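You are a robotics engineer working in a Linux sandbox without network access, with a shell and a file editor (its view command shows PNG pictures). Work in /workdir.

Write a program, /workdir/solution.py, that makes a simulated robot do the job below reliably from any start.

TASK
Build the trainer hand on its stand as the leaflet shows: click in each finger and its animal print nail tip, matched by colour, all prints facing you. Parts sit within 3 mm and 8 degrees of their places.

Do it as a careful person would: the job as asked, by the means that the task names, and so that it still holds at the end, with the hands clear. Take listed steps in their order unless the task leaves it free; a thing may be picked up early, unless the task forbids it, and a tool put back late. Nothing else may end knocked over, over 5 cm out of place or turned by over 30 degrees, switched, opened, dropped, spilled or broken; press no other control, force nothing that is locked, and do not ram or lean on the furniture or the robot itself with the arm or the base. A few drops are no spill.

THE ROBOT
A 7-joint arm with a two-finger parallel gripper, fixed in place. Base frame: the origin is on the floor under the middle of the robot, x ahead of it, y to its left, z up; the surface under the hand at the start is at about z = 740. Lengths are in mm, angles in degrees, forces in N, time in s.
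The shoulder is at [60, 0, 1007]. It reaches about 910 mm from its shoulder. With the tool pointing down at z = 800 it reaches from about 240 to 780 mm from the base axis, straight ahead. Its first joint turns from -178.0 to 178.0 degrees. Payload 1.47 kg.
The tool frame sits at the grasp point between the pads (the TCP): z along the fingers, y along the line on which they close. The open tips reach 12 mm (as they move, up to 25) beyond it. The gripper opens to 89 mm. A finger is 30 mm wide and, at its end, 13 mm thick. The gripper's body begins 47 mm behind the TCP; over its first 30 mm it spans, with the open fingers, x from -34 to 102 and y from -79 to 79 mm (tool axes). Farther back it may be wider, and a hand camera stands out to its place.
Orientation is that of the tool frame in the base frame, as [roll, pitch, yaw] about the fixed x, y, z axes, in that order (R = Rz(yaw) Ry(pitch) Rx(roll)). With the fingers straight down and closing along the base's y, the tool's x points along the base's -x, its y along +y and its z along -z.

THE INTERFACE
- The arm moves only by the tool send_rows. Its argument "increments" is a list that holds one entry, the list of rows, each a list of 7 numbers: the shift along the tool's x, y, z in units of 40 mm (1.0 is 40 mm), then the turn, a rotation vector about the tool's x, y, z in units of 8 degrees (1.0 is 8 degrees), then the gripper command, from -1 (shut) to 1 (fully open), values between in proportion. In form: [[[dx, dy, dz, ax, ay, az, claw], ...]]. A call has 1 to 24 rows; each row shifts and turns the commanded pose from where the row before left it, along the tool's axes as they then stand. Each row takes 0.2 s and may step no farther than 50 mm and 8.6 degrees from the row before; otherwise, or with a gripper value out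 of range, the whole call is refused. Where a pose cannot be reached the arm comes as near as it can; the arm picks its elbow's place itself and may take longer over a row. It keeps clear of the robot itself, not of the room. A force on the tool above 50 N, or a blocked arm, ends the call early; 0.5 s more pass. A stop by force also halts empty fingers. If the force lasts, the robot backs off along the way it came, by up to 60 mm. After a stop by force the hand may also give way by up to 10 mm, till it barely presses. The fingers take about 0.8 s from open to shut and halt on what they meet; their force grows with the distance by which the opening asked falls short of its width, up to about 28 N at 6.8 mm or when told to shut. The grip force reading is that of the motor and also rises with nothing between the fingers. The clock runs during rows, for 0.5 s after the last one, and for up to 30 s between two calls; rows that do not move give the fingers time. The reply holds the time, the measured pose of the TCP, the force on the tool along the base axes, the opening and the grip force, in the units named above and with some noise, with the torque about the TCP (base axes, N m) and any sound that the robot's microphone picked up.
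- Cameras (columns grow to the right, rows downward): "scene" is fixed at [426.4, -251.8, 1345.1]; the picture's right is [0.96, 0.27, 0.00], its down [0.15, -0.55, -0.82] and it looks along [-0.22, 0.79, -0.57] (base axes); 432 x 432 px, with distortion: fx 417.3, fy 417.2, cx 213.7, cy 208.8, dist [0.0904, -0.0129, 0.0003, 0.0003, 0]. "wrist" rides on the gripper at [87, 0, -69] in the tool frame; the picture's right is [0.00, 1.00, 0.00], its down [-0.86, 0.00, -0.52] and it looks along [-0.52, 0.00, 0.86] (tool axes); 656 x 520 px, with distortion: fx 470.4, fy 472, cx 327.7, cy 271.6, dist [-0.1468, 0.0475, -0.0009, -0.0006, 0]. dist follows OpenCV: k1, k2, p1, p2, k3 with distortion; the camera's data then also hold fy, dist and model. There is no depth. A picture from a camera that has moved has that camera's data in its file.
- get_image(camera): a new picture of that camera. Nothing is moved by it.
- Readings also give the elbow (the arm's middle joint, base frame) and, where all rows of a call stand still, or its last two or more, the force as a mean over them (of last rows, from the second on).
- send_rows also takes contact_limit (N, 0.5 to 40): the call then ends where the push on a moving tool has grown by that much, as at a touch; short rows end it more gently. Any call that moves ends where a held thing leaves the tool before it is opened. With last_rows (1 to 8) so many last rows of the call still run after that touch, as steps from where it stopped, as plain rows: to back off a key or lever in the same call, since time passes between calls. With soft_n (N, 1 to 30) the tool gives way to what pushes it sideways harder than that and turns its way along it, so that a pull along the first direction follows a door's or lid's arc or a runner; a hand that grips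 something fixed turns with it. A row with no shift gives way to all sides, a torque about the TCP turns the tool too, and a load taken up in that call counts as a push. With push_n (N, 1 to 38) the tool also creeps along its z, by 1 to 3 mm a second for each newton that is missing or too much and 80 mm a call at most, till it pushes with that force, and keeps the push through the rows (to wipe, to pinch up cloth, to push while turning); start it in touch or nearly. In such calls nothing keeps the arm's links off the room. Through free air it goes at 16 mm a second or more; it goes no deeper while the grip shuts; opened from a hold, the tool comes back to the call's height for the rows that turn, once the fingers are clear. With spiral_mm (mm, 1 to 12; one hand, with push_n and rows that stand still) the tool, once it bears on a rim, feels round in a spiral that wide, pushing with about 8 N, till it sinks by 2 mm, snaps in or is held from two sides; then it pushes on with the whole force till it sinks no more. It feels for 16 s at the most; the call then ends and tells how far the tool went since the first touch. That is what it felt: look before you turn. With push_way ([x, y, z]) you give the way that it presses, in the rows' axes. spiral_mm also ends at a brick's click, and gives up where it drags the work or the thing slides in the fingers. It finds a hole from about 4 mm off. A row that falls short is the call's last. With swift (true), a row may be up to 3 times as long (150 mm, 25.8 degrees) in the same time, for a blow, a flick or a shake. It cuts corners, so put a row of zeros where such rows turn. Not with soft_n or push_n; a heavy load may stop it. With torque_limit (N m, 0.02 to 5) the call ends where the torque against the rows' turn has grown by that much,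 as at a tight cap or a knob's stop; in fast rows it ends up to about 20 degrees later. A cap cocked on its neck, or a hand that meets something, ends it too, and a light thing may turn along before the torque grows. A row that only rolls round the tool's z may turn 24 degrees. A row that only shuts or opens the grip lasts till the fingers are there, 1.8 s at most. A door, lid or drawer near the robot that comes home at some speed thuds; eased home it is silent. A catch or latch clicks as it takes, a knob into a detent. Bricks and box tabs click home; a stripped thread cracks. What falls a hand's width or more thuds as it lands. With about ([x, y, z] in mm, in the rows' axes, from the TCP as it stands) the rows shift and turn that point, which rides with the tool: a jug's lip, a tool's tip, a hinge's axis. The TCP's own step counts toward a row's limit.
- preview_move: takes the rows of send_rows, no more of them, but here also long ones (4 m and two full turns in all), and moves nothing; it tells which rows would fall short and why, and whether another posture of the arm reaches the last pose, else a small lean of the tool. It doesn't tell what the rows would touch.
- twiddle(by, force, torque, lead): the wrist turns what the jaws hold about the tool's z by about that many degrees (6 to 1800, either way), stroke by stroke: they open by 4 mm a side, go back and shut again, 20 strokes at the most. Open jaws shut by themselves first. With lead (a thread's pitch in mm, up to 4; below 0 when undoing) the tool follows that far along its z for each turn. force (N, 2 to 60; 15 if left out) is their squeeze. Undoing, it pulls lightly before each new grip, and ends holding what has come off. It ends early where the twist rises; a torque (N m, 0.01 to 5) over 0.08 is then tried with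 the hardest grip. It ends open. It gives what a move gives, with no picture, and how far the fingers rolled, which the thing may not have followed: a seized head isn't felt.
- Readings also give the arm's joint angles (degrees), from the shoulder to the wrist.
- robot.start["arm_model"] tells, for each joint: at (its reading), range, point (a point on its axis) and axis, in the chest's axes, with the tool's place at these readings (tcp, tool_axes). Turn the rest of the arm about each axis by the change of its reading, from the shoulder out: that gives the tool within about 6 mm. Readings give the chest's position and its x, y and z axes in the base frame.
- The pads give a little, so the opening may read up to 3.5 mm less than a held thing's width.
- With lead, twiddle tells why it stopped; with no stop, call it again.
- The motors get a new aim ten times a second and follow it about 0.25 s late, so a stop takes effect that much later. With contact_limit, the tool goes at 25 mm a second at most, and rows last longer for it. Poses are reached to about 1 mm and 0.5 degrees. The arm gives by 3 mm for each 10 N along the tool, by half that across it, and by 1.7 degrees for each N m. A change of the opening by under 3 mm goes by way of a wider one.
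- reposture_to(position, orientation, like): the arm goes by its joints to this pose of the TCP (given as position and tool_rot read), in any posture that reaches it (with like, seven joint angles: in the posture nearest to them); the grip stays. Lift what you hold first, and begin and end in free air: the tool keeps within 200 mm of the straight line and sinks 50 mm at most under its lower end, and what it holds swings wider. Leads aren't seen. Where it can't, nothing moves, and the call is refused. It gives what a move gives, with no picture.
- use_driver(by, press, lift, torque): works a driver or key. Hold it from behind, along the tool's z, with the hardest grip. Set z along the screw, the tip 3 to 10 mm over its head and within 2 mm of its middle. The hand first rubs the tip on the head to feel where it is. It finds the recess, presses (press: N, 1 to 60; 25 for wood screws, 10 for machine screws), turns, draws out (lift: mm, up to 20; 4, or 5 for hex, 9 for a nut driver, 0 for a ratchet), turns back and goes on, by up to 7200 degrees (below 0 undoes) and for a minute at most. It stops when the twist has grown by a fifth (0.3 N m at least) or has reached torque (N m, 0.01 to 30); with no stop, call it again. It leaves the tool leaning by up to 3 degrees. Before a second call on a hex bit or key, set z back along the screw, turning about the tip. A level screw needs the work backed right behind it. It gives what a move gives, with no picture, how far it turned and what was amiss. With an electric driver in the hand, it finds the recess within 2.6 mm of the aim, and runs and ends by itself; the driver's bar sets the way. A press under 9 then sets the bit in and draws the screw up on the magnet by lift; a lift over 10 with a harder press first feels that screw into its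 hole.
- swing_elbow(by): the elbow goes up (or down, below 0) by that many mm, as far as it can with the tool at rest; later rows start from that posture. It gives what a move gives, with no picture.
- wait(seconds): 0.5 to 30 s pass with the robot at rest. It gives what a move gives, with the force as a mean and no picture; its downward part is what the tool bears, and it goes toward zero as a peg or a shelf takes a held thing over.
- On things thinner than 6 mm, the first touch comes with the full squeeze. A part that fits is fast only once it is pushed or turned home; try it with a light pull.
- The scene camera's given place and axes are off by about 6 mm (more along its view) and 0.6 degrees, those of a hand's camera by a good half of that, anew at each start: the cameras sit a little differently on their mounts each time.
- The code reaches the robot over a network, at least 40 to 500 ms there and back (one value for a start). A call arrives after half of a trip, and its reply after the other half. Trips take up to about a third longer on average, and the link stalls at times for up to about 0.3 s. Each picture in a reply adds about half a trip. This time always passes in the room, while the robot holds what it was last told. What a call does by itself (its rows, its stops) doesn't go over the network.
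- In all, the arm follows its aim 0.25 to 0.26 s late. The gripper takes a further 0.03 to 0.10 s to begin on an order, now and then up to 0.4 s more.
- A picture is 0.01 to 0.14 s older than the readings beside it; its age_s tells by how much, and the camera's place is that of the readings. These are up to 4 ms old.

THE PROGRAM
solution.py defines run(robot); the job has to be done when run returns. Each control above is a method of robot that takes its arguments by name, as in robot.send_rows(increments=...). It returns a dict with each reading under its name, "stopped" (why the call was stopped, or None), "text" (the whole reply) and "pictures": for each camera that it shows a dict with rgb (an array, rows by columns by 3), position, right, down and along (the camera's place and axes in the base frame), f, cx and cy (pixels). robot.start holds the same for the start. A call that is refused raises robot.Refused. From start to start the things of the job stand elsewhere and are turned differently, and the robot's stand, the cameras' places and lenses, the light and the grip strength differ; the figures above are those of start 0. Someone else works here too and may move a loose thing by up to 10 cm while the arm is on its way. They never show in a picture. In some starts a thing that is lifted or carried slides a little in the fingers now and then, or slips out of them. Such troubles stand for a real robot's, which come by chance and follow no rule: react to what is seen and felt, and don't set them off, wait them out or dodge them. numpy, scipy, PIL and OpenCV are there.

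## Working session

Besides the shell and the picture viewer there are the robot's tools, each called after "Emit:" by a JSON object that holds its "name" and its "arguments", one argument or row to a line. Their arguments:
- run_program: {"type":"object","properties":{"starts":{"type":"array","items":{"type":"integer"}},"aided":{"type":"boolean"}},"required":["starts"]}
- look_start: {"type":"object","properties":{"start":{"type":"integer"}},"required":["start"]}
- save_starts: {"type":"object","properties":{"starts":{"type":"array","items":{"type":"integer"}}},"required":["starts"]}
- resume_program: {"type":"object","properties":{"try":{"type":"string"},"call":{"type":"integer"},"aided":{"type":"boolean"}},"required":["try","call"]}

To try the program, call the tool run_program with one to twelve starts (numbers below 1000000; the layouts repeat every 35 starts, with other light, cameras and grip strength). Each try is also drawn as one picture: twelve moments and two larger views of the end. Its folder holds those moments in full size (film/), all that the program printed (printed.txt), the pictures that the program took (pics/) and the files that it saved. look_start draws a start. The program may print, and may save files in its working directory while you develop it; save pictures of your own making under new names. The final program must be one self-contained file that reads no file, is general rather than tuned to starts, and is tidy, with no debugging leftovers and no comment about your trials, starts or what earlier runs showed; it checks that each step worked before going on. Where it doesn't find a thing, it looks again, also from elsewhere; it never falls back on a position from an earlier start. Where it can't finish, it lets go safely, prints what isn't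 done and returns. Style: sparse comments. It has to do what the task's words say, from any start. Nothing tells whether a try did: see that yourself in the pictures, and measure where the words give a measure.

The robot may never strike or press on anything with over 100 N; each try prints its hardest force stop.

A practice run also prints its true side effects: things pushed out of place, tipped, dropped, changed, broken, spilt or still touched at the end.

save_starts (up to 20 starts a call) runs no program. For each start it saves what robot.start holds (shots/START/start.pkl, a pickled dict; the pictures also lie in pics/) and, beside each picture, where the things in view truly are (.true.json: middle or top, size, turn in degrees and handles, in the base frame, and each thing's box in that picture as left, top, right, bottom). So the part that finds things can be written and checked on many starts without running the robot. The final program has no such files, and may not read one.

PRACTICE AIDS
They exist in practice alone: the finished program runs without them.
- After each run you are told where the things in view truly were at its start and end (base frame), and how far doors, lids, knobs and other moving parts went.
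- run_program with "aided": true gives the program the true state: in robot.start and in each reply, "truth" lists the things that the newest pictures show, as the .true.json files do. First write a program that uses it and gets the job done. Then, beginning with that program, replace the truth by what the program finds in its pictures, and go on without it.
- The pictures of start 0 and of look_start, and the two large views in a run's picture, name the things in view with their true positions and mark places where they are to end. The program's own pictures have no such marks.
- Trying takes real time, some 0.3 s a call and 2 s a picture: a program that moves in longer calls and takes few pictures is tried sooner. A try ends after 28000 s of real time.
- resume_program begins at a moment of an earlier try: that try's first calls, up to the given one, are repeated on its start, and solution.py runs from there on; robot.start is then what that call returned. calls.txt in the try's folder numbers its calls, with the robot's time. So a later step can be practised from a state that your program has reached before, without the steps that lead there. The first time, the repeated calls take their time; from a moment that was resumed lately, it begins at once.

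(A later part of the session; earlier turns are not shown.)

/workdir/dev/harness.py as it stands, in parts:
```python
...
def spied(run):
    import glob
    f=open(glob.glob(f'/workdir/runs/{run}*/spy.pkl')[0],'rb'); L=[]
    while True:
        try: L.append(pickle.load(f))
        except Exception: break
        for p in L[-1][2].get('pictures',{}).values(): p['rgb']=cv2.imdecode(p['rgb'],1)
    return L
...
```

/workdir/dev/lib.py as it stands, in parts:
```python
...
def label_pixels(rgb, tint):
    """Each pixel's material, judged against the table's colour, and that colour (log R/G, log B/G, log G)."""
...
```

```bash
cd /workdir/dev; cat devrun.py; cat /tmp/lg; cat /tmp/om; cat /tmp/h1.py; cat /tmp/py; ls /workdir /workdir/tries 2>/dev/null
```

```text
from harness import *
import lib,os,traceback
OUT=None
def log(*a): print(*a,file=OUT,flush=True)
def fm(x,d=1): return '['+' '.join('%.*f'%(d,v) for v in x)+']'
def instrument():
    n=[0]
    oi=Bench.inspect
    def inspect(s,t,views,variants=False):
        T0=t.T; m0=t.middle; r=oi(s,t,views,variants)
        if len(views)==1:
            n[0]+=1
            try:
                im=overlay(views[0],[t],s.known()); c=np.clip(views[0].pixels(apply(views[0].parent(t),t.middle))*2,[300,300],[1012,740]).astype(int)
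                cv2.imwrite('o%03d.jpg'%n[0],im[c[1]-300:c[1]+300,c[0]-300:c[0]+300][::-1,::-1,::-1])
            except Exception as e: log('overlay',e)
        log('   see#%d %s %.2f d%s r%s'%(n[0],t.name,r,fm(t.middle-m0),fm(turn_of(inv(T0)@t.T))),'held' if t.held else '')
        return r
    Bench.inspect=inspect
    ol=Bench.locate
    def locate(s,t,*a,**k):
        r=ol(s,t,*a,**k); log('   locate',t.name,r and (fm(t.middle,0),round(bearing(t.T[:,0])),fm(t.T[2,:3],2),t.base and t.base.name)); return r
    Bench.locate=locate
    om=Job.moves
    def moves(s,p,*a,**k):
        t0=time.time(); r=om(s,p,*a,**k)
        if getattr(s,'dry',0): return r
        if not p.held or not r or time.time()-t0>4: log(' plan',p.name,[('%s t%d w%.0f c%.1f'%(b.name if b else 'table',np.degrees(np.arccos(-g.T[2,2])),g.width,g.cost)) for g,b,T in r],'%.1fs'%(time.time()-t0))
        return r
    Job.moves=moves
    osh=Job.shut_in
    def shut_in(s):
        s.dry=1; t0=time.time(); r=osh(s); s.dry=0; log(' shut_in',[p.name for p in r],'%.0fs'%(time.time()-t0)); return r
    Job.shut_in=shut_in
    def wrapm(name):
        o=getattr(Job,name)
        def f(s,*a,**k):
            log('%s %s @%.0fs call %d'%(name.upper(),' '.join(x.name for x in (s.load,)+a if isinstance(x,Thing)),s.arm.reply['clock'],s.arm.robot.n))
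            if s.table is not None: pickle.dump(state_of(s),open('state%d.pkl'%s.arm.robot.n,'wb'))
            try: return o(s,*a,**k)
            except Trouble as e: log('  !! TROUBLE',e,brief(s.arm)); raise
            finally:
                if name=='survey' and s.table is not None: pickle.dump(({t.name:(t.T,t.base and t.base.name) for t in s.bench.things},s.table,s.bench.room,s.arm.mount),open('bench%d.pkl'%s.surveys,'wb'))
        setattr(Job,name,f)
    for name in('survey','take','place','face_front','check_hand','put_down'): wrapm(name)
    of=Arm.follow
    def follow(s,path,**o):
        r=of(s,path,**o)
        if o or not r or (len(path)<=3 and s.width==0 and all(T is path[0] for T in path) and s.reply['gripper_force']>5 and getattr(s,'_w',1)!=0):
            log('     ',{k:v for k,v in o.items() if k!='push_way'},'dz%.1f'%(s.T[2,3]-path[-1][2,3]),brief(s))
        s._w=s.width
        return r
    Arm.follow=follow
def run(robot):
    global OUT
    OUT=open('out.txt','w'); robot=Spy(robot); instrument(); t0=time.time()
    J=Job(robot)
    try: J.build()
    except Exception: log(traceback.format_exc()); print(traceback.format_exc()[-600:])
    B=J.bench
    for t in B.fingers+B.nails:
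        if t.fast and t.T is not None: log('  rel',t.name,fm(untwist(inv(B.home(t)[1])@t.local)))
    log('END real %.0fs cpu %.0fs'%(time.time()-t0,time.process_time()))
#!/bin/bash
# lg run from to : compact log (routine lines dropped unless ALL=1)
grep -n "" /workdir/runs/$1/out.txt | sed -n "${2:-1},${3:-99999}p" | { if [ -z "$ALL" ]; then grep -v -E "see#[0-9]+ .* 0\.[6-9][0-9] d\[-?[01]\.[0-9] -?[01]\.[0-9] -?[01]\.[0-9]\] r\[-?[0-3]\.[0-9] -?[0-3]\.[0-9] -?[0-4]\.[0-9]\]|contact_limit': 3\} dz-?[01]\.[0-9] .*\{\}$|'push_n': 1\}"; else cat; fi; } | sed -E "s/,? ?.hardest press.*//; s/ f\[[^]]*\] m\[[^]]*\]//; s/'stopped': 'stopped in row ([0-9]+): (.{0,16})[^']*'?/stop\1 \2/; s/\{'contact_limit': ([0-9.]+)\}/cl\1/; s/ +/ /g; s/ nail tip/N/g; s/ finger//g; s/-0\.0([] ])/0\1/g; s/([[ ])0\.0([] ])/\10\2/g; s/^([0-9]+): +[^A-Z!]/ \x01&/; s/^ \x01[0-9]+: +/ /; s/['(){}]//g; s/ \]/]/g" | cut -c1-${W:-140}
#!/bin/bash
# om cols run:n run:n ...
/tmp/py - "$@" <<'P'
import cv2,sys,numpy as np
c=int(sys.argv[1]); ims=[]
for a in sys.argv[2:]:
    r,ns=a.split(':')
    for n in ns.split(','):
        im=cv2.imread('/workdir/runs/%s/o%03d.jpg'%(r,int(n))); im=cv2.resize(im,(1600//c if c>3 else 520,)*2,interpolation=cv2.INTER_AREA)
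        cv2.putText(im,r[-3:]+' '+n,(5,20),0,.6,(255,255,255),2); ims.append(im)
while len(ims)%c: ims.append(ims[0]*0)
cv2.imwrite('/tmp/m.jpg',np.vstack([np.hstack(ims[i:i+c]) for i in range(0,len(ims),c)]))
P
from harness import *
import lib
def load(run,call):
    L=spied(run); r=Rb(); r.start=L[0][2]; J=Job(r); restore(J,pickle.load(open(f'/workdir/runs/{run}/state{call}.pkl','rb')))
    k=next(i for i in range(call+1,len(L)) if L[i][0]=='get_image'); o=next(L[i][2]['opening'] for i in range(k,0,-1) if 'opening' in L[i][2])
    return J,View(L[k][2]['pictures']['wrist'],o,J.arm.mount,J.arm.tint),L
class Rb: pass
def crop(view,things,others,t):
    im=overlay(view,things,others); c=np.clip(view.pixels(apply(view.parent(t),t.middle))*2,[260,260],[1052,780]).astype(int)
    return im[c[1]-260:c[1]+260,c[0]-260:c[0]+260][::-1,::-1,::-1]
if __name__=='__main__':
    J,v,L=load('018_start8',371); B,p=J.bench,J.load; T0=p.T; ims=[]
    print(untwist(T0))
    for d in (SQUARE_IN_HAND,np.array([2,1,3,2,3,1.]),IN_HAND):
        out=[]
        for T in [T0]+B.variants(p,[v]):
            p.T=T; s=refine([(p,[v],d)],B.known(),(10,6,3,2,2))[0]; out.append((s,likeness(p,p.T[None],B.sights(p,[v]))[0],p.T)); 
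        p.T=T0
        for s,l,T in out: print('%.2f %.2f'%(s,l),apply(T,p.mesh.middle)-p.middle,turn_of(T@inv(T0)))
        print()
        p.T=max(out,key=lambda o:o[0]+.3*o[1])[2]; ims.append(crop(v,[p],B.known(),p)); p.T=T0
    cv2.imwrite('/tmp/m.jpg',np.hstack(ims))
#!/bin/bash
cd /workdir/dev; PYTHONPATH=/workdir/dev:$PYTHONPATH OMP_NUM_THREADS=1 OPENBLAS_NUM_THREADS=1 exec python3 "$@"
/workdir:
dev
pics
runs
shots
solution.py
start0
```

```bash
cd /workdir/dev; cat harness.py; ls /workdir/runs | tail -12; /tmp/lg 019_start76 | head -230
```

```text
from lib import *
import pickle,time,sys
np.set_printoptions(suppress=True,precision=2,linewidth=200)
CAL=pickle.load(open('/workdir/dev/cal.pkl','rb'))
def truth_cloud(T,skip=()):
    C=[]
    for n,t in T.items():
        if any(s in n for s in skip): continue
        h=np.array(t['size'])/2
        if t['tilt']>30: h=h[[0,2,1]]
        P=box_cloud(-h,h,8 if h.max()<150 else 20)
        if 'leaflet' in n: P=P[P[:,2]<(P[:,1]+h[1])/h[1]*h[2]*1.3-h[2]+15]
        C.append(P@turn(UP,t['yaw']).T+t['centre'])
    return np.vstack(C)
def down(p,yaw): return pose(p,turn(UP,yaw)@np.diag([1.,-1,-1]))
def overlay(view,things,others=()):
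    im=(np.clip(view.rgb.astype(float)*1.5/255,0,1)**0.85*255).astype(np.uint8); im=cv2.resize(im,None,fx=2,fy=2,interpolation=cv2.INTER_CUBIC)
    for t in things:
        P,uv,n,_=outline(view,t,list(things)+list(others),4)
        for p in uv*2+.5: cv2.circle(im,(int(p[0]*16),int(p[1]*16)),14,(0,255,255),-1,cv2.LINE_AA,4)
    return im
def brief(A):
    r=A.reply; extra={k:v for k,v in r.items() if k not in('text','pictures','truth','clock','position','tool_rot','force','moment','opening','gripper_force','joint angles','elbow','chest position','chest axes','mean force','arm_model') and v is not None and not k.startswith('joints allow') and not k.startswith('stopped in') and not k.startswith('hardest') and not k.startswith('stops so')}
    extra={k[:40]:str(v)[:(45 if k=='stopped' and 'as much' in v else 200)] for k,v in extra.items()}
    return '%.0fs p%s f%s m%s o%.1f %s'%(r['clock'],r['position'],A.force.round(1),r['moment'],r['opening'],extra)
class Spy:
    def __init__(s,robot): s._r=robot; s.start=robot.start; s.Refused=robot.Refused; s.n=0; s.f=open('spy.pkl','wb'); s.dump(('start',{},robot.start))
    def dump(s,x):
        r=dict(x[2])
        if 'pictures' in r: r['pictures']={k:dict(p,rgb=cv2.imencode('.png',p['rgb'])[1]) for k,p in r['pictures'].items()}
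        pickle.dump((x[0],x[1],r),s.f); s.f.flush()
    def __getattr__(s,n):
        def call(**kw):
            try: r=getattr(s._r,n)(**kw)
            except s.Refused as e: print('REFUSED',n,str(e)[:150]); raise
            s.n+=1; s.dump((n,kw,r)); return r
        return call
def spied(run):
    import glob
    f=open(glob.glob(f'/workdir/runs/{run}*/spy.pkl')[0],'rb'); L=[]
    while True:
        try: L.append(pickle.load(f))
        except Exception: break
        for p in L[-1][2].get('pictures',{}).values(): p['rgb']=cv2.imdecode(p['rgb'],1)
    return L
def tool_of(r): return pose(r['position'],Rotation.from_euler('xyz',r['tool_rot'],degrees=True).as_matrix())
def views_of(run,mount=None):
    mount=np.eye(4) if mount is None else mount; V=[]; o=89; T={}
    for n,kw,r in spied(run):
        o=r.get('opening',o)
        for t in r.get('truth',[]): T.setdefault(t['name'],t)
        if n=='get_image' and 'wrist' in r['pictures']: V.append(View(r['pictures']['wrist'],o,mount,V[-1].tint if V else None))
    return V,T
def true_things(T):
    out=[]
    def add(n,mesh,Tm,c=None): t=Thing(n,mesh,c); t.T=Tm; out.append(t)
    for n,t in T.items():
        c=np.array(t['centre']); U=upright([*c[:2],740],t['yaw'])
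        if n=='hand stand': add(n,stand_mesh(),U)
        if n=='trainer palm': add(n,palm_mesh(),U@pose([14.5,0,0]))
        if n=='finger holder': add(n,holder_mesh(FINGER_HOLDER),U)
        if n=='tip holder': add(n,holder_mesh(TIP_HOLDER),U)
        for i in range(5):
            if n=='trainer '+FINGER_NAMES[i]:
                m=finger_mesh(i); R=turn(UP,t['yaw'])@turn(X,t['tilt'])
                add(n,m,pose(c-R@(m.middle-[0,0,.6]),R),i)
            if n==PRINT_NAMES[i]+' nail tip': add(n,nail_mesh(i),shifted(U,UP*20),i)
    return out
class Done(BaseException): pass
class Replay:
    class Refused(Exception): pass
    def __init__(s,run,upto=10**9): s.L=spied(run); s.start=s.L[0][2]; s.n=0; s.upto=upto
    def __getattr__(s,n):
        def call(**kw):
            s.n+=1
            if s.n>=min(len(s.L),s.upto+1): raise Done()
            assert s.L[s.n][0]==n,(s.n,n,s.L[s.n][0]); return s.L[s.n][2]
        return call
def state_of(J):
    return dict(things={t.name:(t.local,t.base and t.base.name,t.held,t.fast) for t in J.bench.things},table=J.table,room=J.bench.room.astype(np.float32),mount=J.arm.mount.copy(),tint=J.arm.tint,
        load=J.load and J.load.name,rest=J.rest,aim=J.arm.aim,width=J.arm.width,reply={k:v for k,v in J.arm.reply.items() if k not in('pictures','text','truth')},surveys=J.surveys,failed=J.failed)
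def restore(J,S):
    by={t.name:t for t in J.bench.things}
    for n,(T,b,h,f) in S['things'].items(): t=by[n]; t.local,t.base,t.held,t.fast=T,by.get(b),h,f
    J.table,J.bench.room,J.arm.tint,J.load,J.rest,J.surveys=S['table'],S['room'],S['tint'],by.get(S['load']),S['rest'],S['surveys']
    J.failed=S.get('failed',[]); J.stale=False; J.arm.mount[:]=S['mount']; J.arm.read(S['reply']); J.arm.aim,J.arm.width=S['aim'],S['width']; return J
016_start6
016_start7
016_start8
017_start8
018_start14
018_start5
018_start8
019_start101
019_start74
019_start76
019_start78
019_start99
1:SURVEY @0s call 0
 locate stand [250 511 761], 54, [-0.00 -0.00 1.00], None
 locate holder [324 647 750], -45, [0.00 0.00 1.00], None
 locate tip holder [393 323 750], -67, [-0.00 0.00 1.00], None
 locate palm [131 650 802], 115, [0.00 -0.00 1.00], None
 locate thumb [319 575 753], 92, [0.89 0.28 0.37], None
 locate middle [292 680 790], -45, [-0.00 0.00 1.00], finger holder
 locate ring [386 586 787], -46, [0.00 0.00 1.00], finger holder
 locate little [326 646 779], -45, [0.00 -0.00 1.00], finger holder
 locate index [390 660 749], -154, [0.06 1.00 -0.07], None
 locate leopardN [407 291 770], -68, [0.00 -0.00 1.00], tip holder
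 locate tigerN [421 258 770], -70, [0.00 -0.01 1.00], tip holder
 locate snakeN [393 323 770], -67, [0.00 -0.00 1.00], tip holder
 locate cheetahN [380 356 770], -66, [-0.00 0.00 1.00], tip holder
 locate zebraN False
 locate zebraN [365 388 770], -68, [-0.00 0.01 1.00], tip holder
 shut_in [] 3s
 plan palm [stand t0 w24 c0.0] 0.1s
21:TAKE palm @51s call 17
 plan palm [stand t0 w24 c0.0] 0.3s
  dz0.2 81s p[124.6, 663.5, 857.9] o25.3 
26:PLACE palm stand @82s call 29
 see#4 palm 0.46 d[0.2 0.1 -0.5] r[0 -0.5 0.2] held
 cl3 dz24.9 105s p[251.0, 512.7, 896.8] o25.3 stop4 the force on the
 push_n: 8, spiral_mm: 3 dz-20.5 124s p[248.8, 512.0, 876.3] o25.3 the tool went since the first touch: [-1.7, -1.8, 0.3]
34:FACE_FRONT @128s call 43
35:TAKE palm @128s call 43
  dz0.5 146s p[250.0, 513.3, 876.0] o25.3 
 plan thumb [palm t0 w11 c0.9] 0.5s
41:TAKE thumb @152s call 61
 plan thumb [table t68 w23 c0.3, palm t9 w19 c0.0] 3.4s
 plan thumb [table t69 w23 c0.3, palm t5 w19 c0.0] 3.7s
  dz0.1 189s p[314.6, 579.8, 767.0] o21.2 
48:PLACE thumb @190s call 80
 see#11 thumb 0.54 d[0 -0.6 -0.5] r[0.3 -0.6 -1.2] held
 cl3 dz-0.3 208s p[102.9, 562.0, 766.7] o21.2 stop2 the force on the
 plan thumb [palm t5 w18 c0.0] 0.8s
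54:TAKE thumb @211s call 91
 plan thumb [palm t7 w18 c0.0] 0.4s
  dz-0.1 233s p[71.9, 573.3, 766.2] o16.8 
59:PLACE thumb palm @234s call 103
 plan thumb [palm t0 w11 c0.0] 0.6s
66:TAKE thumb @254s call 118
 plan thumb [palm t0 w11 c0.0] 0.5s
 see#19 palm 0.58 d[-0.4 0.7 0.2] r[0.2 0.3 -0.1] 
 plan thumb [palm t0 w11 c0.0] 0.4s
 see#21 palm 0.57 d[0.7 -0.8 -0.2] r[0 -0.4 0.2] 
 plan thumb [palm t0 w11 c0.0] 0.5s
 plan thumb [palm t0 w11 c0.0] 0.5s
79: !! TROUBLE a closer look shows no way to grip the thumb 278s p[194.2, 559.8, 946.4] o30.7 
 plan thumb [palm t0 w11 c0.0] 0.6s
81:TAKE thumb @282s call 131
 see#25 palm 0.58 d[0.5 -0.7 -0.1] r[-0.1 -0.5 0.4] 
 plan thumb [palm t0 w11 c0.0] 0.6s
  dz0.3 297s p[194.0, 559.3, 901.7] o10.8 
 cl3 dz2.1 298s p[194.2, 559.4, 901.4] o10.8 
 cl3 dz5.2 299s p[194.6, 559.4, 900.5] o10.8 stop2 the force on the, heard: snap
 plan index [table t94 w78 c5.0, finger holder t32 w18 c0.0, palm t15 w11 c1.5] 1.8s
91:TAKE index @302s call 145
 plan index [table t91 w78 c5.0, finger holder t32 w18 c0.0, palm t15 w11 c1.5] 1.6s
  dz0.4 324s p[394.5, 663.7, 760.8] o76.7 
96:PLACE index @326s call 155
 cl3 dz1.5 341s p[456.9, 469.4, 761.0] o76.7 stop2 the force on the
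 plan index [table t59 w18 c0.0, palm t27 w18 c0.0] 1.3s
102:TAKE index @344s call 166
 plan index [table t59 w18 c0.0, palm t27 w18 c0.0] 1.0s
  dz-0.8 368s p[481.6, 457.4, 770.4] o17.0 
107:PLACE index @370s call 183
 see#32 index 0.69 d[-1.5 0.4 3.0] r[-0.6 -0.3 -4.2] held
 cl3 dz3.3 381s p[469.8, 448.1, 770.5] o17.0 stop2 the force on the
 plan index [palm t27 w17 c0.0] 0.8s
114:TAKE index @384s call 195
 plan index [finger holder t33 w18 c0.0, palm t15 w11 c1.5] 0.7s
  dz-0.1 403s p[474.4, 444.2, 767.8] o16.8 
119:PLACE index holder @405s call 210
 see#35 index 0.76 d[-2.2 1.1 2.0] r[-1.3 -1.9 -0.2] held
 see#36 holder 0.55 d[-0.1 -0.3 0.1] r[0 0.1 0.1] 
 cl3 dz11.1 420s p[244.9, 697.8, 829.0] o16.8 stop5 the force on the
 push_n: 8 dz-11.3 422s p[245.4, 699.0, 817.7] o16.8 
 plan index [palm t15 w11 c1.5] 0.1s
128:TAKE index @426s call 224
 see#38 index 0.78 d[-0.1 -0.6 -0.3] r[0.2 0.6 -7.7] 
 plan index [palm t15 w11 c1.5] 0.1s
  dz0.1 446s p[264.6, 702.0, 836.4] o10.3 
133:PLACE index palm @448s call 238
 see#39 index 0.81 d[-1.3 -0.1 2.3] r[-0.1 -0.4 -0.1] held
 see#40 palm 0.58 d[-0.1 0.1 0.1] r[0.2 0.2 1.1] 
 cl3 dz1.1 464s p[215.5, 543.8, 956.7] o10.3 stop6 the force on the
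 push_n: 14 dz-1.2 465s p[215.5, 545.8, 955.5] o10.3 heard: snap
 plan little [palm t0 w11 c0.0] 0.2s
142:TAKE little @470s call 251
 see#42 little 0.77 d[-2.1 2.3 -0.7] r[0.9 1.1 0.6] 
 plan little [palm t0 w11 c0.0] 0.2s
  dz-0.2 483s p[329.7, 646.7, 820.1] o10.8 
147:PLACE little palm @485s call 261
 see#43 little 0.63 d[-2.1 -0.7 6.4] r[-1.7 2.7 0] held
 see#44 palm 0.56 d[-0.3 0.9 -0.3] r[-0.2 0.3 -1.1] 
150:PLACE little palm @488s call 263
 see#46 palm 0.58 d[-0.1 0.2 0] r[0.3 0.3 0.1] 
 cl3 dz4.7 504s p[279.7, 496.3, 942.0] o10.6 stop2 the force on the, heard: snap
 see#47 little 0.59 d[1.4 -0.1 0] r[0 0.4 -1.9] 
 plan ring [palm t0 w11 c0.0] 0.1s
158:TAKE ring @508s call 276
 see#48 ring 0.85 d[-1.9 2.6 -0.6] r[0.1 0.4 2.0] 
 plan ring [palm t0 w11 c0.0] 0.1s
  dz0.3 522s p[386.8, 589.3, 837.0] o10.9 
163:PLACE ring palm @524s call 288
 see#50 palm 0.54 d[-0.2 -0.1 0] r[0 0.5 2.1] 
 cl3 dz1.7 535s p[263.5, 509.1, 956.0] o10.9 stop6 the force on the, heard: snap
 see#51 ring 0.59 d[-1.1 -0.4 0] r[-0.1 -0.4 1.9] 
 plan middle [palm t15 w11 c1.8] 0.2s
170:TAKE middle @538s call 297
 see#52 middle 0.87 d[-1.8 2.5 -0.2] r[-0.3 -0.8 -0.4] 
 plan middle [palm t15 w11 c1.8] 0.2s
  dz-0.3 553s p[292.7, 684.6, 846.3] o10.5 
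175:PLACE middle palm @554s call 309
 see#54 palm 0.47 d[-0.3 0.1 -0.1] r[-0.4 -0.3 1.4] 
 cl3 dz13.4 567s p[243.9, 523.4, 979.4] o10.5 stop4 the force on the
 push_n: 8, spiral_mm: 3 dz-10.7 569s p[244.1, 524.8, 968.7] o10.5 stop8 it sank and bear, the tool went since the first touch: [-0.4, 0.9, 
 plan leopardN [thumb t0 w3 c0.0] 0.3s
184:TAKE leopardN @574s call 323
 plan leopardN [thumb t0 w3 c0.0] 0.1s
  dz0.1 592s p[407.0, 290.8, 804.0] o2.7 
189:PLACE leopardN thumb @594s call 336
 cl3 dz8.2 607s p[189.2, 551.7, 924.8] o2.7 stop4 the force on the
 push_n: 8, spiral_mm: 3 dz-8.5 611s p[186.3, 554.7, 916.3] o2.7 stop8 it sank and bear, the tool went since the first touch: [-2.1, 1.4, -6
 plan cheetahN [little t0 w3 c0.0] 0.2s
196:TAKE cheetahN @616s call 348
 plan cheetahN [little t0 w3 c0.0] 0.2s
  dz0.0 628s p[379.0, 355.6, 804.0] o2.9 
201:PLACE cheetahN little @630s call 357
 see#59 little 0.18 d[0.5 0.2 0] r[0 -0.9 1.5] 
203: !! TROUBLE the little is not where it was 633s p[286.2, 487.5, 982.6] o2.9 
204:SURVEY cheetahN @636s call 361
 see#59 stand 0.38 d[1.2 0.6 -0.1] r[0 0 0.1] 
 locate stand False
 locate palm False
210:PLACE cheetahN tip holder @652s call 373
 cl3 dz2.9 693s p[378.0, 355.8, 804.3] o2.9 stop4 the force on the
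 plan palm [] 0.0s
216:SURVEY @697s call 384
 locate stand False
 locate palm False
 plan palm [] 0.0s
222:SURVEY @712s call 396
 locate stand False
 locate palm False
 plan palm [] 0.0s
228:SURVEY @749s call 407
 locate stand False
 locate palm False
 plan palm [] 0.0s
234:SURVEY @786s call 418
 locate stand False
 locate palm False
 plan palm [] 0.0s
240:SURVEY @821s call 429
 locate stand False
 locate palm False
 plan palm [] 0.0s
246:SURVEY @860s call 440
 locate stand False
 locate palm False
 plan cheetahN [tip holder t0 w3 c0.0] 0.0s
252:TAKE cheetahN @898s call 451
 plan cheetahN [tip holder t0 w3 c0.0] 0.1s
  dz0.3 938s p[377.1, 355.1, 804.7] o2.7 
257:PLACE cheetahN tip holder @940s call 464
 cl3 dz2.6 947s p[378.0, 355.0, 804.6] o2.7 stop4 the force on the
 plan cheetahN [tip holder t0 w3 c0.0] 0.1s
263:TAKE cheetahN @951s call 473
 plan cheetahN [tip holder t0 w3 c0.0] 0.1s
  dz0 962s p[377.5, 354.2, 803.7] o2.9 
268:PLACE cheetahN tip holder @963s call 483
 cl3 dz2.6 974s p[377.1, 355.4, 803.6] o2.9 stop4 the force on the
 plan cheetahN [tip holder t0 w3 c0.0] 0.1s
274:TAKE cheetahN @977s call 495
 plan cheetahN [tip holder t0 w3 c0.0] 0.1s
  dz0 987s p[375.1, 355.3, 802.9] o2.9 
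279:PLACE cheetahN tip holder @989s call 504
 cl3 dz2.1 997s p[375.6, 355.1, 802.6] o2.9 stop4 the force on the
 plan cheetahN [tip holder t0 w3 c0.0] 0.1s
285:TAKE cheetahN @1000s call 514
 plan cheetahN [tip holder t0 w3 c0.0] 0.1s
  dz0.4 1015s p[374.0, 355.5, 802.8] o2.7 
290:PLACE cheetahN tip holder @1016s call 527
 cl3 dz1.8 1027s p[375.3, 356.1, 802.6] o2.7 stop4 the force on the
 plan cheetahN [tip holder t0 w3 c0.0] 0.1s
296:TAKE cheetahN @1030s call 539
 plan cheetahN [tip holder t0 w3 c0.0] 0.1s
  dz0.3 1039s p[374.5, 353.8, 803.0] o3.1 
301:PLACE cheetahN tip holder @1040s call 547
 cl3 dz2.6 1050s p[373.3, 354.4, 803.1] o3.1 stop4 the force on the
 plan cheetahN [tip holder t0 w3 c0.0] 0.1s
307:TAKE cheetahN @1053s call 558
 plan cheetahN [tip holder t0 w3 c0.0] 0.1s
  dz1.2 1064s p[373.0, 352.8, 803.5] o2.6 
312:PLACE cheetahN tip holder @1066s call 568
 cl3 dz2.4 1073s p[373.4, 353.0, 803.8] o2.6 stop4 the force on the
 plan cheetahN [tip holder t0 w3 c0.0] 0.1s
318:TAKE cheetahN @1076s call 577
 plan cheetahN [tip holder t0 w3 c0.0] 0.1s
  dz-0.2 1089s p[372.1, 353.6, 802.2] o3.2 
323:PLACE cheetahN tip holder @1091s call 589
 cl3 dz2.2 1098s p[373.1, 354.3, 802.2] o2.7 stop4 the force on the
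 plan cheetahN [tip holder t0 w3 c0.0] 0.1s
329:TAKE cheetahN @1101s call 598
 plan cheetahN [tip holder t0 w3 c0.0] 0.1s
  dz-0.6 1111s p[372.8, 353.1, 801.7] o3.1 
  dz-29.3 1114s p[370.0, 355.4, 846.1] o0.0 stop1 the held thing l
335:SURVEY @1115s call 609
 locate stand False
 locate palm False
 locate cheetahN [371 355 769], -63, [0.00 0.00 1.00], tip holder
 plan cheetahN [tip holder t0 w3 c0.0] 0.1s
343:TAKE cheetahN @1157s call 623
 see#85 cheetahN 0.08 d[1.3 0.5 0] r[0.1 0 -0.4] 
345: !! TROUBLE the cheetahN is not where it was 1162s p[370.9, 354.8, 847.7] o23.2 
346:SURVEY @1165s call 628
 locate stand False
 locate palm False
 locate cheetahN [371 355 769], -63, [0.00 -0.00 1.00], tip holder
 plan cheetahN [tip holder t0 w3 c0.0] 0.1s
354:TAKE cheetahN @1212s call 643
 see#87 cheetahN 0.10 d[1.3 0.5 0] r[0.2 0.1 -0.2] 
356: !! TROUBLE the cheetahN is not where it was 1217s p[371.1, 355.2, 848.5] o23.6 
357:SURVEY @1219s call 648
 locate stand False
 locate palm False
 locate cheetahN [371 355 769], -63, [0.00 0.00 1.00], tip holder
```

```bash
cd /workdir/dev; /tmp/om 3 019_start76:59,85,54; grep -h "TROUBLE" /workdir/runs/*/out.txt | sed -E 's/ [0-9]+s p\[.*//; s/.*TROUBLE//' | sort | uniq -c | sort -rn | head -40
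```

```text
     65  the arm did not get there
     36  no part of the kit is in sight
     28  the thumb is not where it was
     13  the palm did not go in
     12  the snake nail tip did not go in
     11  the little finger is not where it was
     10  the snake nail tip is not where it was
     10  the cheetah nail tip is not where it was
      8  the palm is not where it was
      7  the thumb was put down where the arm was
      6  the index finger was put down where the arm was
      5  the zebra nail tip did not go in
      4  the thumb slipped out
      4  the thumb did not go in
      4  the leopard nail tip is not where it was
      3  the zebra nail tip does not show in its place
      3  the leopard nail tip does not show in its place
      3  the jaws met something on their way to the snake nail tip
      2  the tiger nail tip slipped out
      2  the tiger nail tip did not go in
      2  the middle finger is not where it was
      2  the little finger slipped out
      2  a closer look shows no way to grip the thumb
      1  the zebra nail tip slipped out
      1  the snake nail tip was put down where the arm was
      1  the ring finger slipped out
      1  the middle finger slipped out
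      1  the middle finger did not go in
      1  the little finger was moved
      1  the little finger did not go in
      1  the leopard nail tip slipped out
      1  the jaws missed the little finger
      1  the jaws met something on their way to the zebra nail tip
      1  the finger holder was not met where it was seen
      1  the finger holder was moved
      1  a closer look shows no way to grip the middle finger
```

```bash
cd /workdir/dev; cat > /tmp/t1.py <<'P'
from harness import *
import glob
for run in ('019_start78','019_start101','019_start76'):
    L=spied(run); tint=None; out=[]
    for i,(n,kw,r) in enumerate(L):
        if n=='get_image':
            _,tint=label_pixels(r['pictures']['wrist']['rgb'],tint); out.append((i,tint.round(2)))
    print(run)
    for i,t in out[:70:2]: print(i,t,end='; ')
    print()
P
/tmp/py /tmp/t1.py
```

```text
019_start78
4 [-0.04 -0.29  4.32]; 8 [-0.05 -0.24  4.5 ]; 12 [-0.04 -0.28  4.29]; 16 [-0.05 -0.24  4.33]; 35 [-0.04 -0.25  4.42]; 49 [-0.03 -0.26  4.29]; 71 [-0.03 -0.28  4.27]; 91 [-0.03 -0.28  4.35]; 97 [-0.04 -0.28  4.3 ]; 110 [-0.04 -0.24  4.29]; 129 [-0.04 -0.28  4.42]; 133 [-0.04 -0.25  4.36]; 138 [-0.03 -0.32  4.09]; 157 [-0.03 -0.31  4.11]; 171 [-0.03 -0.3   4.14]; 181 [-0.04 -0.25  4.37]; 195 [-0.04 -0.25  4.33]; 206 [-0.03 -0.29  4.26]; 215 [-0.03 -0.29  4.28]; 229 [-0.01 -0.19  4.63]; 243 [ 0.07 -0.16  3.35]; 251 [ 0.07 -0.08  3.64]; 255 [ 0.09 -0.14  3.22]; 260 [ 0.1  -0.24  4.38]; 264 [ 0.06 -0.05  4.33]; 268 [ 0.11 -0.23  3.57]; 273 [ 0.07 -0.08  3.66]; 277 [ 0.09 -0.17  3.17]; 282 [ 0.09 -0.18  4.31]; 286 [ 0.07 -0.1   4.13]; 290 [ 0.11 -0.22  3.4 ]; 295 [ 0.07 -0.07  3.51]; 299 [ 0.09 -0.15  3.23]; 304 [ 0.11 -0.24  4.39]; 308 [ 0.06 -0.06  4.09]; 
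019_start101
4 [-0.08 -0.25  4.44]; 8 [-0.1  -0.21  4.58]; 12 [-0.08 -0.25  4.4 ]; 16 [-0.09 -0.24  4.44]; 34 [-0.08 -0.26  4.33]; 50 [-0.08 -0.27  4.31]; 66 [-0.08 -0.27  4.32]; 87 [-0.08 -0.27  4.32]; 109 [-0.08 -0.27  4.32]; 127 [-0.08 -0.27  4.39]; 143 [-0.08 -0.26  4.38]; 155 [-0.08 -0.27  4.37]; 173 [-0.08 -0.27  4.4 ]; 181 [-0.09 -0.25  4.5 ]; 185 [-0.1  -0.21  4.6 ]; 190 [-0.09 -0.25  4.45]; 203 [-0.08 -0.27  4.4 ]; 218 [-0.09 -0.25  4.3 ]; 237 [-0.1  -0.22  4.58]; 241 [-0.1  -0.21  4.71]; 246 [-0.09 -0.24  4.41]; 270 [-0.04 -0.23  2.86]; 288 [-0.08 -0.26  4.41]; 305 [-0.09 -0.25  4.37]; 317 [-0.08 -0.23  4.41]; 342 [-0.09 -0.24  4.45]; 355 [-0.08 -0.26  4.41]; 369 [-0.09 -0.25  4.38]; 390 [-0.09 -0.26  4.35]; 401 [-0.08 -0.27  4.34]; 414 [-0.1  -0.23  4.46]; 432 [-0.09 -0.26  4.34]; 447 [-0.09 -0.25  4.38]; 462 [-0.09 -0.25  4.41]; 
019_start76
4 [-0.02 -0.31  4.28]; 8 [-0.04 -0.26  4.5 ]; 12 [-0.03 -0.27  4.51]; 17 [-0.03 -0.26  4.57]; 33 [-0.02 -0.27  4.47]; 45 [-0.02 -0.26  4.51]; 66 [-0.01 -0.33  4.3 ]; 84 [-0.01 -0.34  4.2 ]; 96 [-0.02 -0.31  4.35]; 118 [-0.01 -0.33  4.29]; 123 [-0.02 -0.29  4.32]; 129 [-0.02 -0.28  4.42]; 145 [-0.01 -0.33  4.27]; 159 [-0.03 -0.26  4.45]; 170 [-0.03 -0.26  4.46]; 195 [-0.03 -0.26  4.43]; 215 [-0.02 -0.32  4.17]; 228 [-0.01 -0.33  4.35]; 251 [-0.03 -0.26  4.51]; 263 [-0.03 -0.26  4.54]; 276 [-0.03 -0.26  4.56]; 290 [-0.03 -0.26  4.49]; 299 [-0.02 -0.32  4.28]; 323 [-0.02 -0.28  4.37]; 339 [-0.01 -0.34  4.29]; 350 [-0.03 -0.26  4.52]; 365 [-0.02 -0.32  4.41]; 369 [-0.04 -0.26  4.48]; 373 [-0.02 -0.29  4.38]; 384 [-0.03 -0.26  4.55]; 390 [-0.04 -0.26  4.47]; 394 [-0.04 -0.26  4.63]; 399 [-0.02 -0.32  4.32]; 403 [-0.04 -0.25  4.61]; 407 [-0.03 -0.27  4.43]; 
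```

View /tmp/m.jpg

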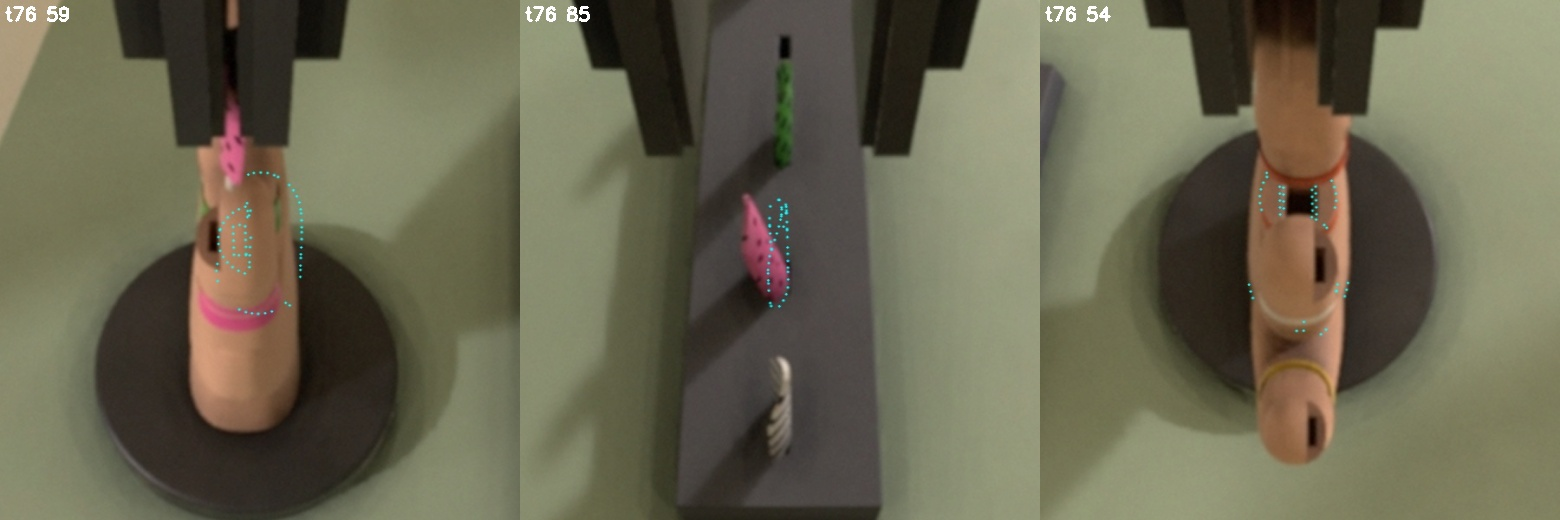

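```bash
cd /workdir/dev; grep -n -E "leant|blocked|REFUSED|did not get" /workdir/runs/019_start{99,74}/{out,printed}.txt | cut -c1-420 | head; cat > /tmp/t1.py <<'P'
from harness import *
from collections import Counter
import glob,re
C=Counter(); ex={}
for run in ('019_start99','019_start74','019_start76','019_start101'):
    for i,(n,kw,r) in enumerate(spied(run)):
        for k,v in r.items():
            if v is not None and k not in('text','pictures','truth','clock','position','tool_rot','force','moment','opening','gripper_force','joint angles','elbow','chest position','chest axes','mean force','arm_model'):
                kk=re.sub(r'[-0-9.]+','#',k)[:90]; C[kk]+=1; ex[kk]=(run,i,k[:200],str(v)[:160])
for k,c in C.most_common(): print(c,ex[k])
P
/tmp/py /tmp/t1.py
```

```text
/workdir/runs/019_start99/out.txt:197:      {'contact_limit': 3} dz11.1 523s p[494.4, 529.4, 830.4] f[ 0.2 -0.1 -0.2] m[0.01, 0.01, -0.01] o16.8 {'the wrist leant on something, up to 26 N': ''}
/workdir/runs/019_start99/out.txt:198:      {} dz13.9 526s p[497.5, 529.6, 832.2] f[0.6 0.6 1.6] m[-0.02, 0.04, -0.03] o16.8 {'stopped': 'stopped in row 3: the arm was blocked (hand on something outside); the commanded pose is now the measured one', 'the wrist leant on something, up to 43 N': '', 'stops so far': '1'}
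/workdir/runs/019_start99/out.txt:199:      {} dz13.1 529s p[497.6, 529.7, 831.4] f[-0.2  0.1  0.1] m[-0.01, -0.01, 0.02] o16.8 {'stopped': 'stopped in row 3: the arm was blocked (hand on something outside); the commanded pose is now the measured one', 'the wrist leant on something, up to 47 N': '', 'hardest press of base, trunk or arm so f': '40 N', 'stops so far': '2'}
/workdir/runs/019_start99/out.txt:200:      {'contact_limit': 3} dz34.7 532s p[504.1, 532.7, 835.0] f[-0.7  0.4  1.3] m[-0.01, -0.01, -0.01] o16.8 {'stopped': 'stopped in row 5: the arm was blocked (hand on something outside); the commanded pose is now the measured one', 'the wrist leant on something, up to 58 N': '', 'hardest press of base, trunk or arm so f': '48 N', 'stops so far': '3'}
/workdir/runs/019_start99/out.txt:201:  !! TROUBLE the finger holder was not met where it was seen 532s p[504.1, 532.7, 835.0] f[-0.7  0.4  1.3] m[-0.01, -0.01, -0.01] o16.8 {'stopped': 'stopped in row 5: the arm was blocked (hand on something outside); the commanded pose is now the measured one', 'the wrist leant on something, up to 58 N': '', 'hardest press of base, trunk or arm so f': '48 N', 'stops so far': '3'}
/workdir/runs/019_start99/out.txt:222:  !! TROUBLE the arm did not get there 603s p[491.4, 527.9, 841.1] f[-0.2 -0.  -0.4] m[0.02, 0.0, -0.03] o17.0 {'hardest press of base, trunk or arm so f': '48 N', 'stops so far': '3'}
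/workdir/runs/019_start99/printed.txt:3:Setback: the arm did not get there
/workdir/runs/019_start74/out.txt:115:  !! TROUBLE the arm did not get there 384s p[435.3, 585.3, 894.0] f[-0.7 -0.1 -0.8] m[-0.06, 0.01, 0.02] o19.2 {}
/workdir/runs/019_start74/printed.txt:2:REFUSED reposture_to it found no way there; nothing moved
/workdir/runs/019_start74/printed.txt:3:Setback: the arm did not get there
5795 ('019_start101', 464, "joints allow a turn about the tool's z of", '[260.0, -70.0]')
1200 ('019_start101', 462, 'taken', '')
294 ('019_start101', 454, 'stopped', "stopped in row 4: the force on the tool changed by as much as was asked; the commanded pose now lies on the row's line, as far along as the tool got")
293 ('019_start101', 454, 'stopped in row 4', "the force on the tool changed by as much as was asked; the commanded pose now lies on the row's line, as far along as the tool got")
197 ('019_start99', 538, 'stops so far', '3')
195 ('019_start99', 538, 'hardest press of base, trunk or arm so far', '48 N')
29 ('019_start101', 455, 'heard', 'snap')
21 ('019_start101', 408, 'the tool went since the first touch', '[-0.3, 0.3, -3.7]')
8 ('019_start99', 290, 'the wrist leant on something, up to 8 N', '')
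```

```bash
cd /workdir/dev; /tmp/lg 019_start101 | head -150 | cut -c1-150
```

```text
1:SURVEY @0s call 0
 locate stand [123 401 761], -75, [0.00 0.00 1.00], None
 locate holder [341 550 750], -54, [0.00 0.00 1.00], None
 locate tip holder [273 222 750], -48, [0.00 0.00 1.00], None
 locate palm [149 602 802], 58, [0.00 0.00 1.00], None
 locate thumb [211 497 750], 53, [-0.04 1.00 -0.08], None
 locate middle [312 586 790], -53, [0.01 0.01 1.00], finger holder
 locate ring [391 478 787], -55, [0.01 0.00 1.00], finger holder
 locate little [293 392 749], 39, [-0.02 1.00 -0.02], None
 locate index [392 553 750], -122, [0.03 1.00 -0.06], None
 locate leopardN [296 194 771], -49, [-0.00 -0.00 1.00], tip holder
 locate tigerN [319 167 771], -49, [0.00 -0.00 1.00], tip holder
 locate snakeN [272 220 771], -48, [0.00 -0.00 1.00], tip holder
 locate cheetahN [248 246 771], -48, [-0.00 -0.00 1.00], tip holder
 locate zebraN [224 272 771], -49, [-0.00 0.00 1.00], tip holder
 shut_in [] 8s
 plan palm [stand t0 w24 c0.0] 0.3s
20:TAKE palm @55s call 16
 plan palm [stand t0 w24 c0.0] 0.1s
  dz0.4 84s p[156.1, 612.4, 858.0] o25.2 
25:PLACE palm stand @86s call 31
 see#4 palm 0.54 d[0.3 -0.1 -0.2] r[-0.4 0 -0.1] held
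 cl3 dz4.6 110s p[121.4, 398.5, 876.7] o25.2 stop10 the force on the
 push_n: 8 dz-0.2 113s p[121.1, 399.4, 876.5] o25.2 
33:FACE_FRONT @118s call 46
34:TAKE palm @118s call 46
  dz0.0 139s p[120.4, 399.7, 875.9] o25.4 
 plan thumb [palm t45 w18 c0.0] 0.8s
40:TAKE thumb @148s call 62
 plan thumb [palm t57 w19 c0.0] 0.6s
  dz0.4 174s p[222.9, 476.9, 771.3] o17.6 
45:PLACE thumb palm @176s call 76
 see#11 palm 0.30 d[0 -0.5 0.1] r[1.0 0.6 -0.5] 
 cl3 dz8.0 188s p[64.7, 455.8, 892.9] o17.2 stop4 the force on the
 cl8 dz7.0 190s p[64.4, 456.1, 891.9] o17.2 stop6 the force on the
51: !! TROUBLE the thumb did not go in 190s p[64.4, 456.1, 891.9] o17.2 stop6 the force on the
52:PLACE thumb palm @193s call 85
 see#13 palm 0.39 d[-0.1 -0.1 -0.4] r[1.3 -0.3 0.2] 
 cl3 dz8.8 205s p[57.9, 453.2, 893.1] o17.2 stop4 the force on the
 cl8 dz6.7 206s p[57.5, 453.8, 891.0] o17.2 stop5 the force on the
58: !! TROUBLE the thumb did not go in 206s p[57.5, 453.8, 891.0] o17.2 stop5 the force on the
59:PLACE thumb palm @209s call 96
 see#14 thumb 0.59 d[-0.2 0.1 0.2] r[-0.1 -0.2 0.6] held
 see#15 palm 0.33 d[0.9 2.4 0.5] r[0.1 -0.2 1.5] 
 cl3 dz5.1 225s p[67.4, 455.0, 890.1] o17.2 stop4 the force on the
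 cl8 dz-0.1 226s p[68.3, 455.6, 884.9] o17.2 
 plan thumb [palm t0 w11 c0.0] 0.3s
67:TAKE thumb @230s call 109
 see#17 palm 0.27 d[0.8 2.0 0] r[-1.6 -0.7 6.4] 
 see#18 thumb 0.78 d[1.4 2.8 -0.4] r[1.9 0.4 -3.6] 
 plan thumb [palm t0 w11 c0.0] 0.3s
  dz0.6 250s p[56.3, 438.0, 902.6] o10.9 
 cl3 dz2.1 252s p[53.8, 435.9, 902.0] o10.9 stop2 the force on the
 push_n: 14 dz-1.9 254s p[53.5, 438.4, 900.1] o10.9 heard: snap
 see#19 thumb 0.74 d[-2.2 -4.2 0.1] r[-0.1 1.2 2.1] 
 plan index [table t92 w78 c5.9, palm t60 w18 c0.0] 2.8s
78:TAKE index @259s call 127
 see#20 index 0.68 d[-0.3 -0.3 0] r[-0.3 -0.7 58.8] 
 plan index [table t92 w77 c5.9, palm t60 w17 c0.0] 2.6s
  dz-0.4 286s p[392.0, 553.1, 757.9] o76.4 
83:PLACE index @288s call 141
 see#21 index 0.78 d[-0.6 -0.5 -0.2] r[-0.1 2.4 6.1] held
85:PLACE index @294s call 143
 cl3 dz1.0 308s p[30.5, 531.4, 759.5] o76.4 stop2 the force on the
 see#23 index 0.72 d[0.2 1.1 -0.9] r[-0.1 0.8 -9.3] 
 plan index [palm t59 w17 c0.0] 0.6s
91:TAKE index @312s call 155
 see#24 index 0.87 d[0.2 -0.9 -0.9] r[0.8 -0.4 -35.7] 
 plan index [palm t60 w18 c0.0] 0.5s
  dz-0.5 334s p[8.3, 548.7, 770.6] o16.6 
96:PLACE index palm @336s call 168
 see#26 palm 0.14 d[1.6 0.8 0.2] r[-0.9 0.2 0.6] 
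99: !! TROUBLE the palm is not where it was 346s p[98.9, 433.0, 969.5] o16.6 
100:SURVEY index @350s call 175
 see#26 stand 0.44 d[0.3 1.0 -0.1] r[0 0 -0.1] 
 locate palm [107 406 818], -23, [0.01 0.00 1.00], stand
108:PLACE index palm @369s call 187
 see#28 palm 0.38 d[0.4 0.2 1.2] r[1.8 0.3 -0.3] 
 see#29 index 0.70 d[0 1.3 1.1] r[-2.2 0.1 -5.7] 
 plan index [palm t0 w11 c0.0] 0.5s
115:TAKE index @419s call 200
 see#30 palm 0.49 d[0.2 -1.1 -0.2] r[-2.1 -0.2 0.9] 
 see#31 index 0.56 d[-0.8 -1.6 -0.1] r[3.3 0.6 2.9] 
 plan index [palm t0 w11 c0.0] 0.4s
  dz-0.1 437s p[85.8, 416.6, 954.4] o10.8 
 cl3 dz1.6 438s p[86.0, 417.8, 953.1] o10.8 stop2 the force on the, heard: snap
 plan little [palm t58 w18 c0.0] 0.7s
124:TAKE little @442s call 214
 plan little [palm t58 w18 c0.0] 0.4s
  dz0.5 466s p[307.5, 378.8, 771.6] o17.2 
129:PLACE little palm @468s call 227
130: !! TROUBLE the little slipped out 472s p[306.8, 375.5, 965.6] o0.0 stopped: the held thing left the tool; the commanded pose is now the
131:SURVEY @475s call 231
 see#33 palm 0.55 d[-1.0 1.0 0.2] r[0.2 0.2 -0.3] 
 locate little [305 363 749], -159, [0.94 0.29 -0.17], None
 plan little [palm t67 w18 c0.0] 0.5s
140:TAKE little @492s call 243
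 plan little [palm t69 w18 c0.0] 0.5s
  dz0.2 517s p[287.7, 374.1, 771.3] o16.9 
145:PLACE little palm @519s call 254
 see#36 palm 0.45 d[-0.3 -0.9 0.2] r[-0.1 -0.7 -0.7] 
 cl3 dz6.4 538s p[177.9, 385.6, 922.0] o16.9 stop4 the force on the
 cl8 dz1.3 540s p[179.8, 384.5, 916.9] o16.9 
 plan little [palm t0 w11 c0.0] 0.4s
153:TAKE little @544s call 270
 plan little [palm t0 w11 c0.0] 0.4s
  dz-0.5 565s p[158.2, 386.6, 936.4] o10.8 
 cl3 dz4.9 568s p[159.0, 386.8, 935.0] o10.8 stop2 the force on the, heard: snap
 plan ring [palm t0 w11 c0.0] 0.1s
163:TAKE ring @571s call 288
 plan ring [palm t0 w11 c0.0] 0.3s
  dz-0.8 595s p[392.8, 477.9, 836.2] o10.9 
168:PLACE ring palm @597s call 303
 see#43 palm 0.53 d[-1.4 0 -0.3] r[-0.1 0.4 0.6] 
 cl3 dz1.3 614s p[131.6, 397.6, 955.4] o10.9 stop6 the force on the, heard: snap
 plan middle [palm t0 w11 c0.0] 0.3s
175:TAKE middle @618s call 315
 plan middle [palm t0 w11 c0.0] 0.2s
  dz-0.1 636s p[312.2, 587.6, 842.8] o10.2 
180:PLACE middle palm @638s call 327
 see#47 palm 0.58 d[-1.0 0.6 0] r[-0.1 -0.5 -1.2] 
 cl3 dz13.6 654s p[106.0, 409.4, 977.8] o10.2 stop3 the force on the
 push_n: 8, spiral_mm: 3 dz-12.9 658s p[108.3, 409.0, 964.9] o10.2 stop8 it sank and bear, the tool went since the first touch: [2.1, -1.3, 
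 plan leopardN [thumb t12 w4 c0.8] 0.7s
189:TAKE leopardN @664s call 342
 plan leopardN [thumb t0 w3 c0.0] 0.5s
  dz0.2 684s p[294.7, 192.9, 804.3] o2.8 
194:PLACE leopardN thumb @686s call 353
 see#50 thumb 0.68 d[1.8 2.9 -0.3] r[0 -0.8 -2.8] 
 cl3 dz8.2 702s p[50.3, 424.4, 925.3] o2.8 stop3 the force on the
 push_n: 8, spiral_mm: 3 dz-8.6 706s p[48.2, 426.1, 916.7] o2.8 stop8 it sank and bear, the tool went since the first touch: [-1.1, 0.2, -6.
 plan cheetahN [little t12 w4 c0.8] 0.4s
201:TAKE cheetahN @711s call 367
 plan cheetahN [little t12 w4 c0.8] 0.3s
  dz-0.1 732s p[244.2, 249.2, 803.6] o2.9 
206:PLACE cheetahN little @734s call 381
 see#52 little 0.62 d[1.4 -2.1 -0.3] r[1.5 0.9 -3.0] 
 cl3 dz11.4 740s p[151.0, 380.7, 975.1] o2.9 stop5 the force on the
 cl3 dz6.7 742s p[149.5, 379.4, 957.4] o2.9 stop8 the force on the
 push_n: 8, spiral_mm: 3 dz-4.9 745s p[150.5, 380.0, 952.5] o2.9 stop8 it sank and bear, the tool went since the first touch: [0.2, -0.1, -4
 plan zebraN [index t0 w3 c0.0] 0.3s
213:TAKE zebraN @750s call 390
 plan zebraN [index t0 w3 c0.0] 0.2s
  dz0.2 764s p[223.6, 271.0, 804.5] o2.7 
218:PLACE zebraN index @766s call 399
 see#54 index 0.67 d[2.4 -0.5 -0.6] r[0.8 0.5 -1.4] 
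 cl3 dz6.7 780s p[83.9, 409.9, 975.5] o2.7 stop4 the force on the
 push_n: 8, spiral_mm: 3 dz-5.5 783s p[83.4, 410.8, 970.0] o2.7 stop8 it sank and bear, the tool went since the first touch: [-0.3, 0.3, -3.
 plan snakeN [ring t12 w4 c1.1] 0.4s
225:TAKE snakeN @788s call 412
```

```bash
cd /workdir/dev; /tmp/om 4 019_start101:11,13,17,26,28,36,43,47
```

```text
(no output)
```

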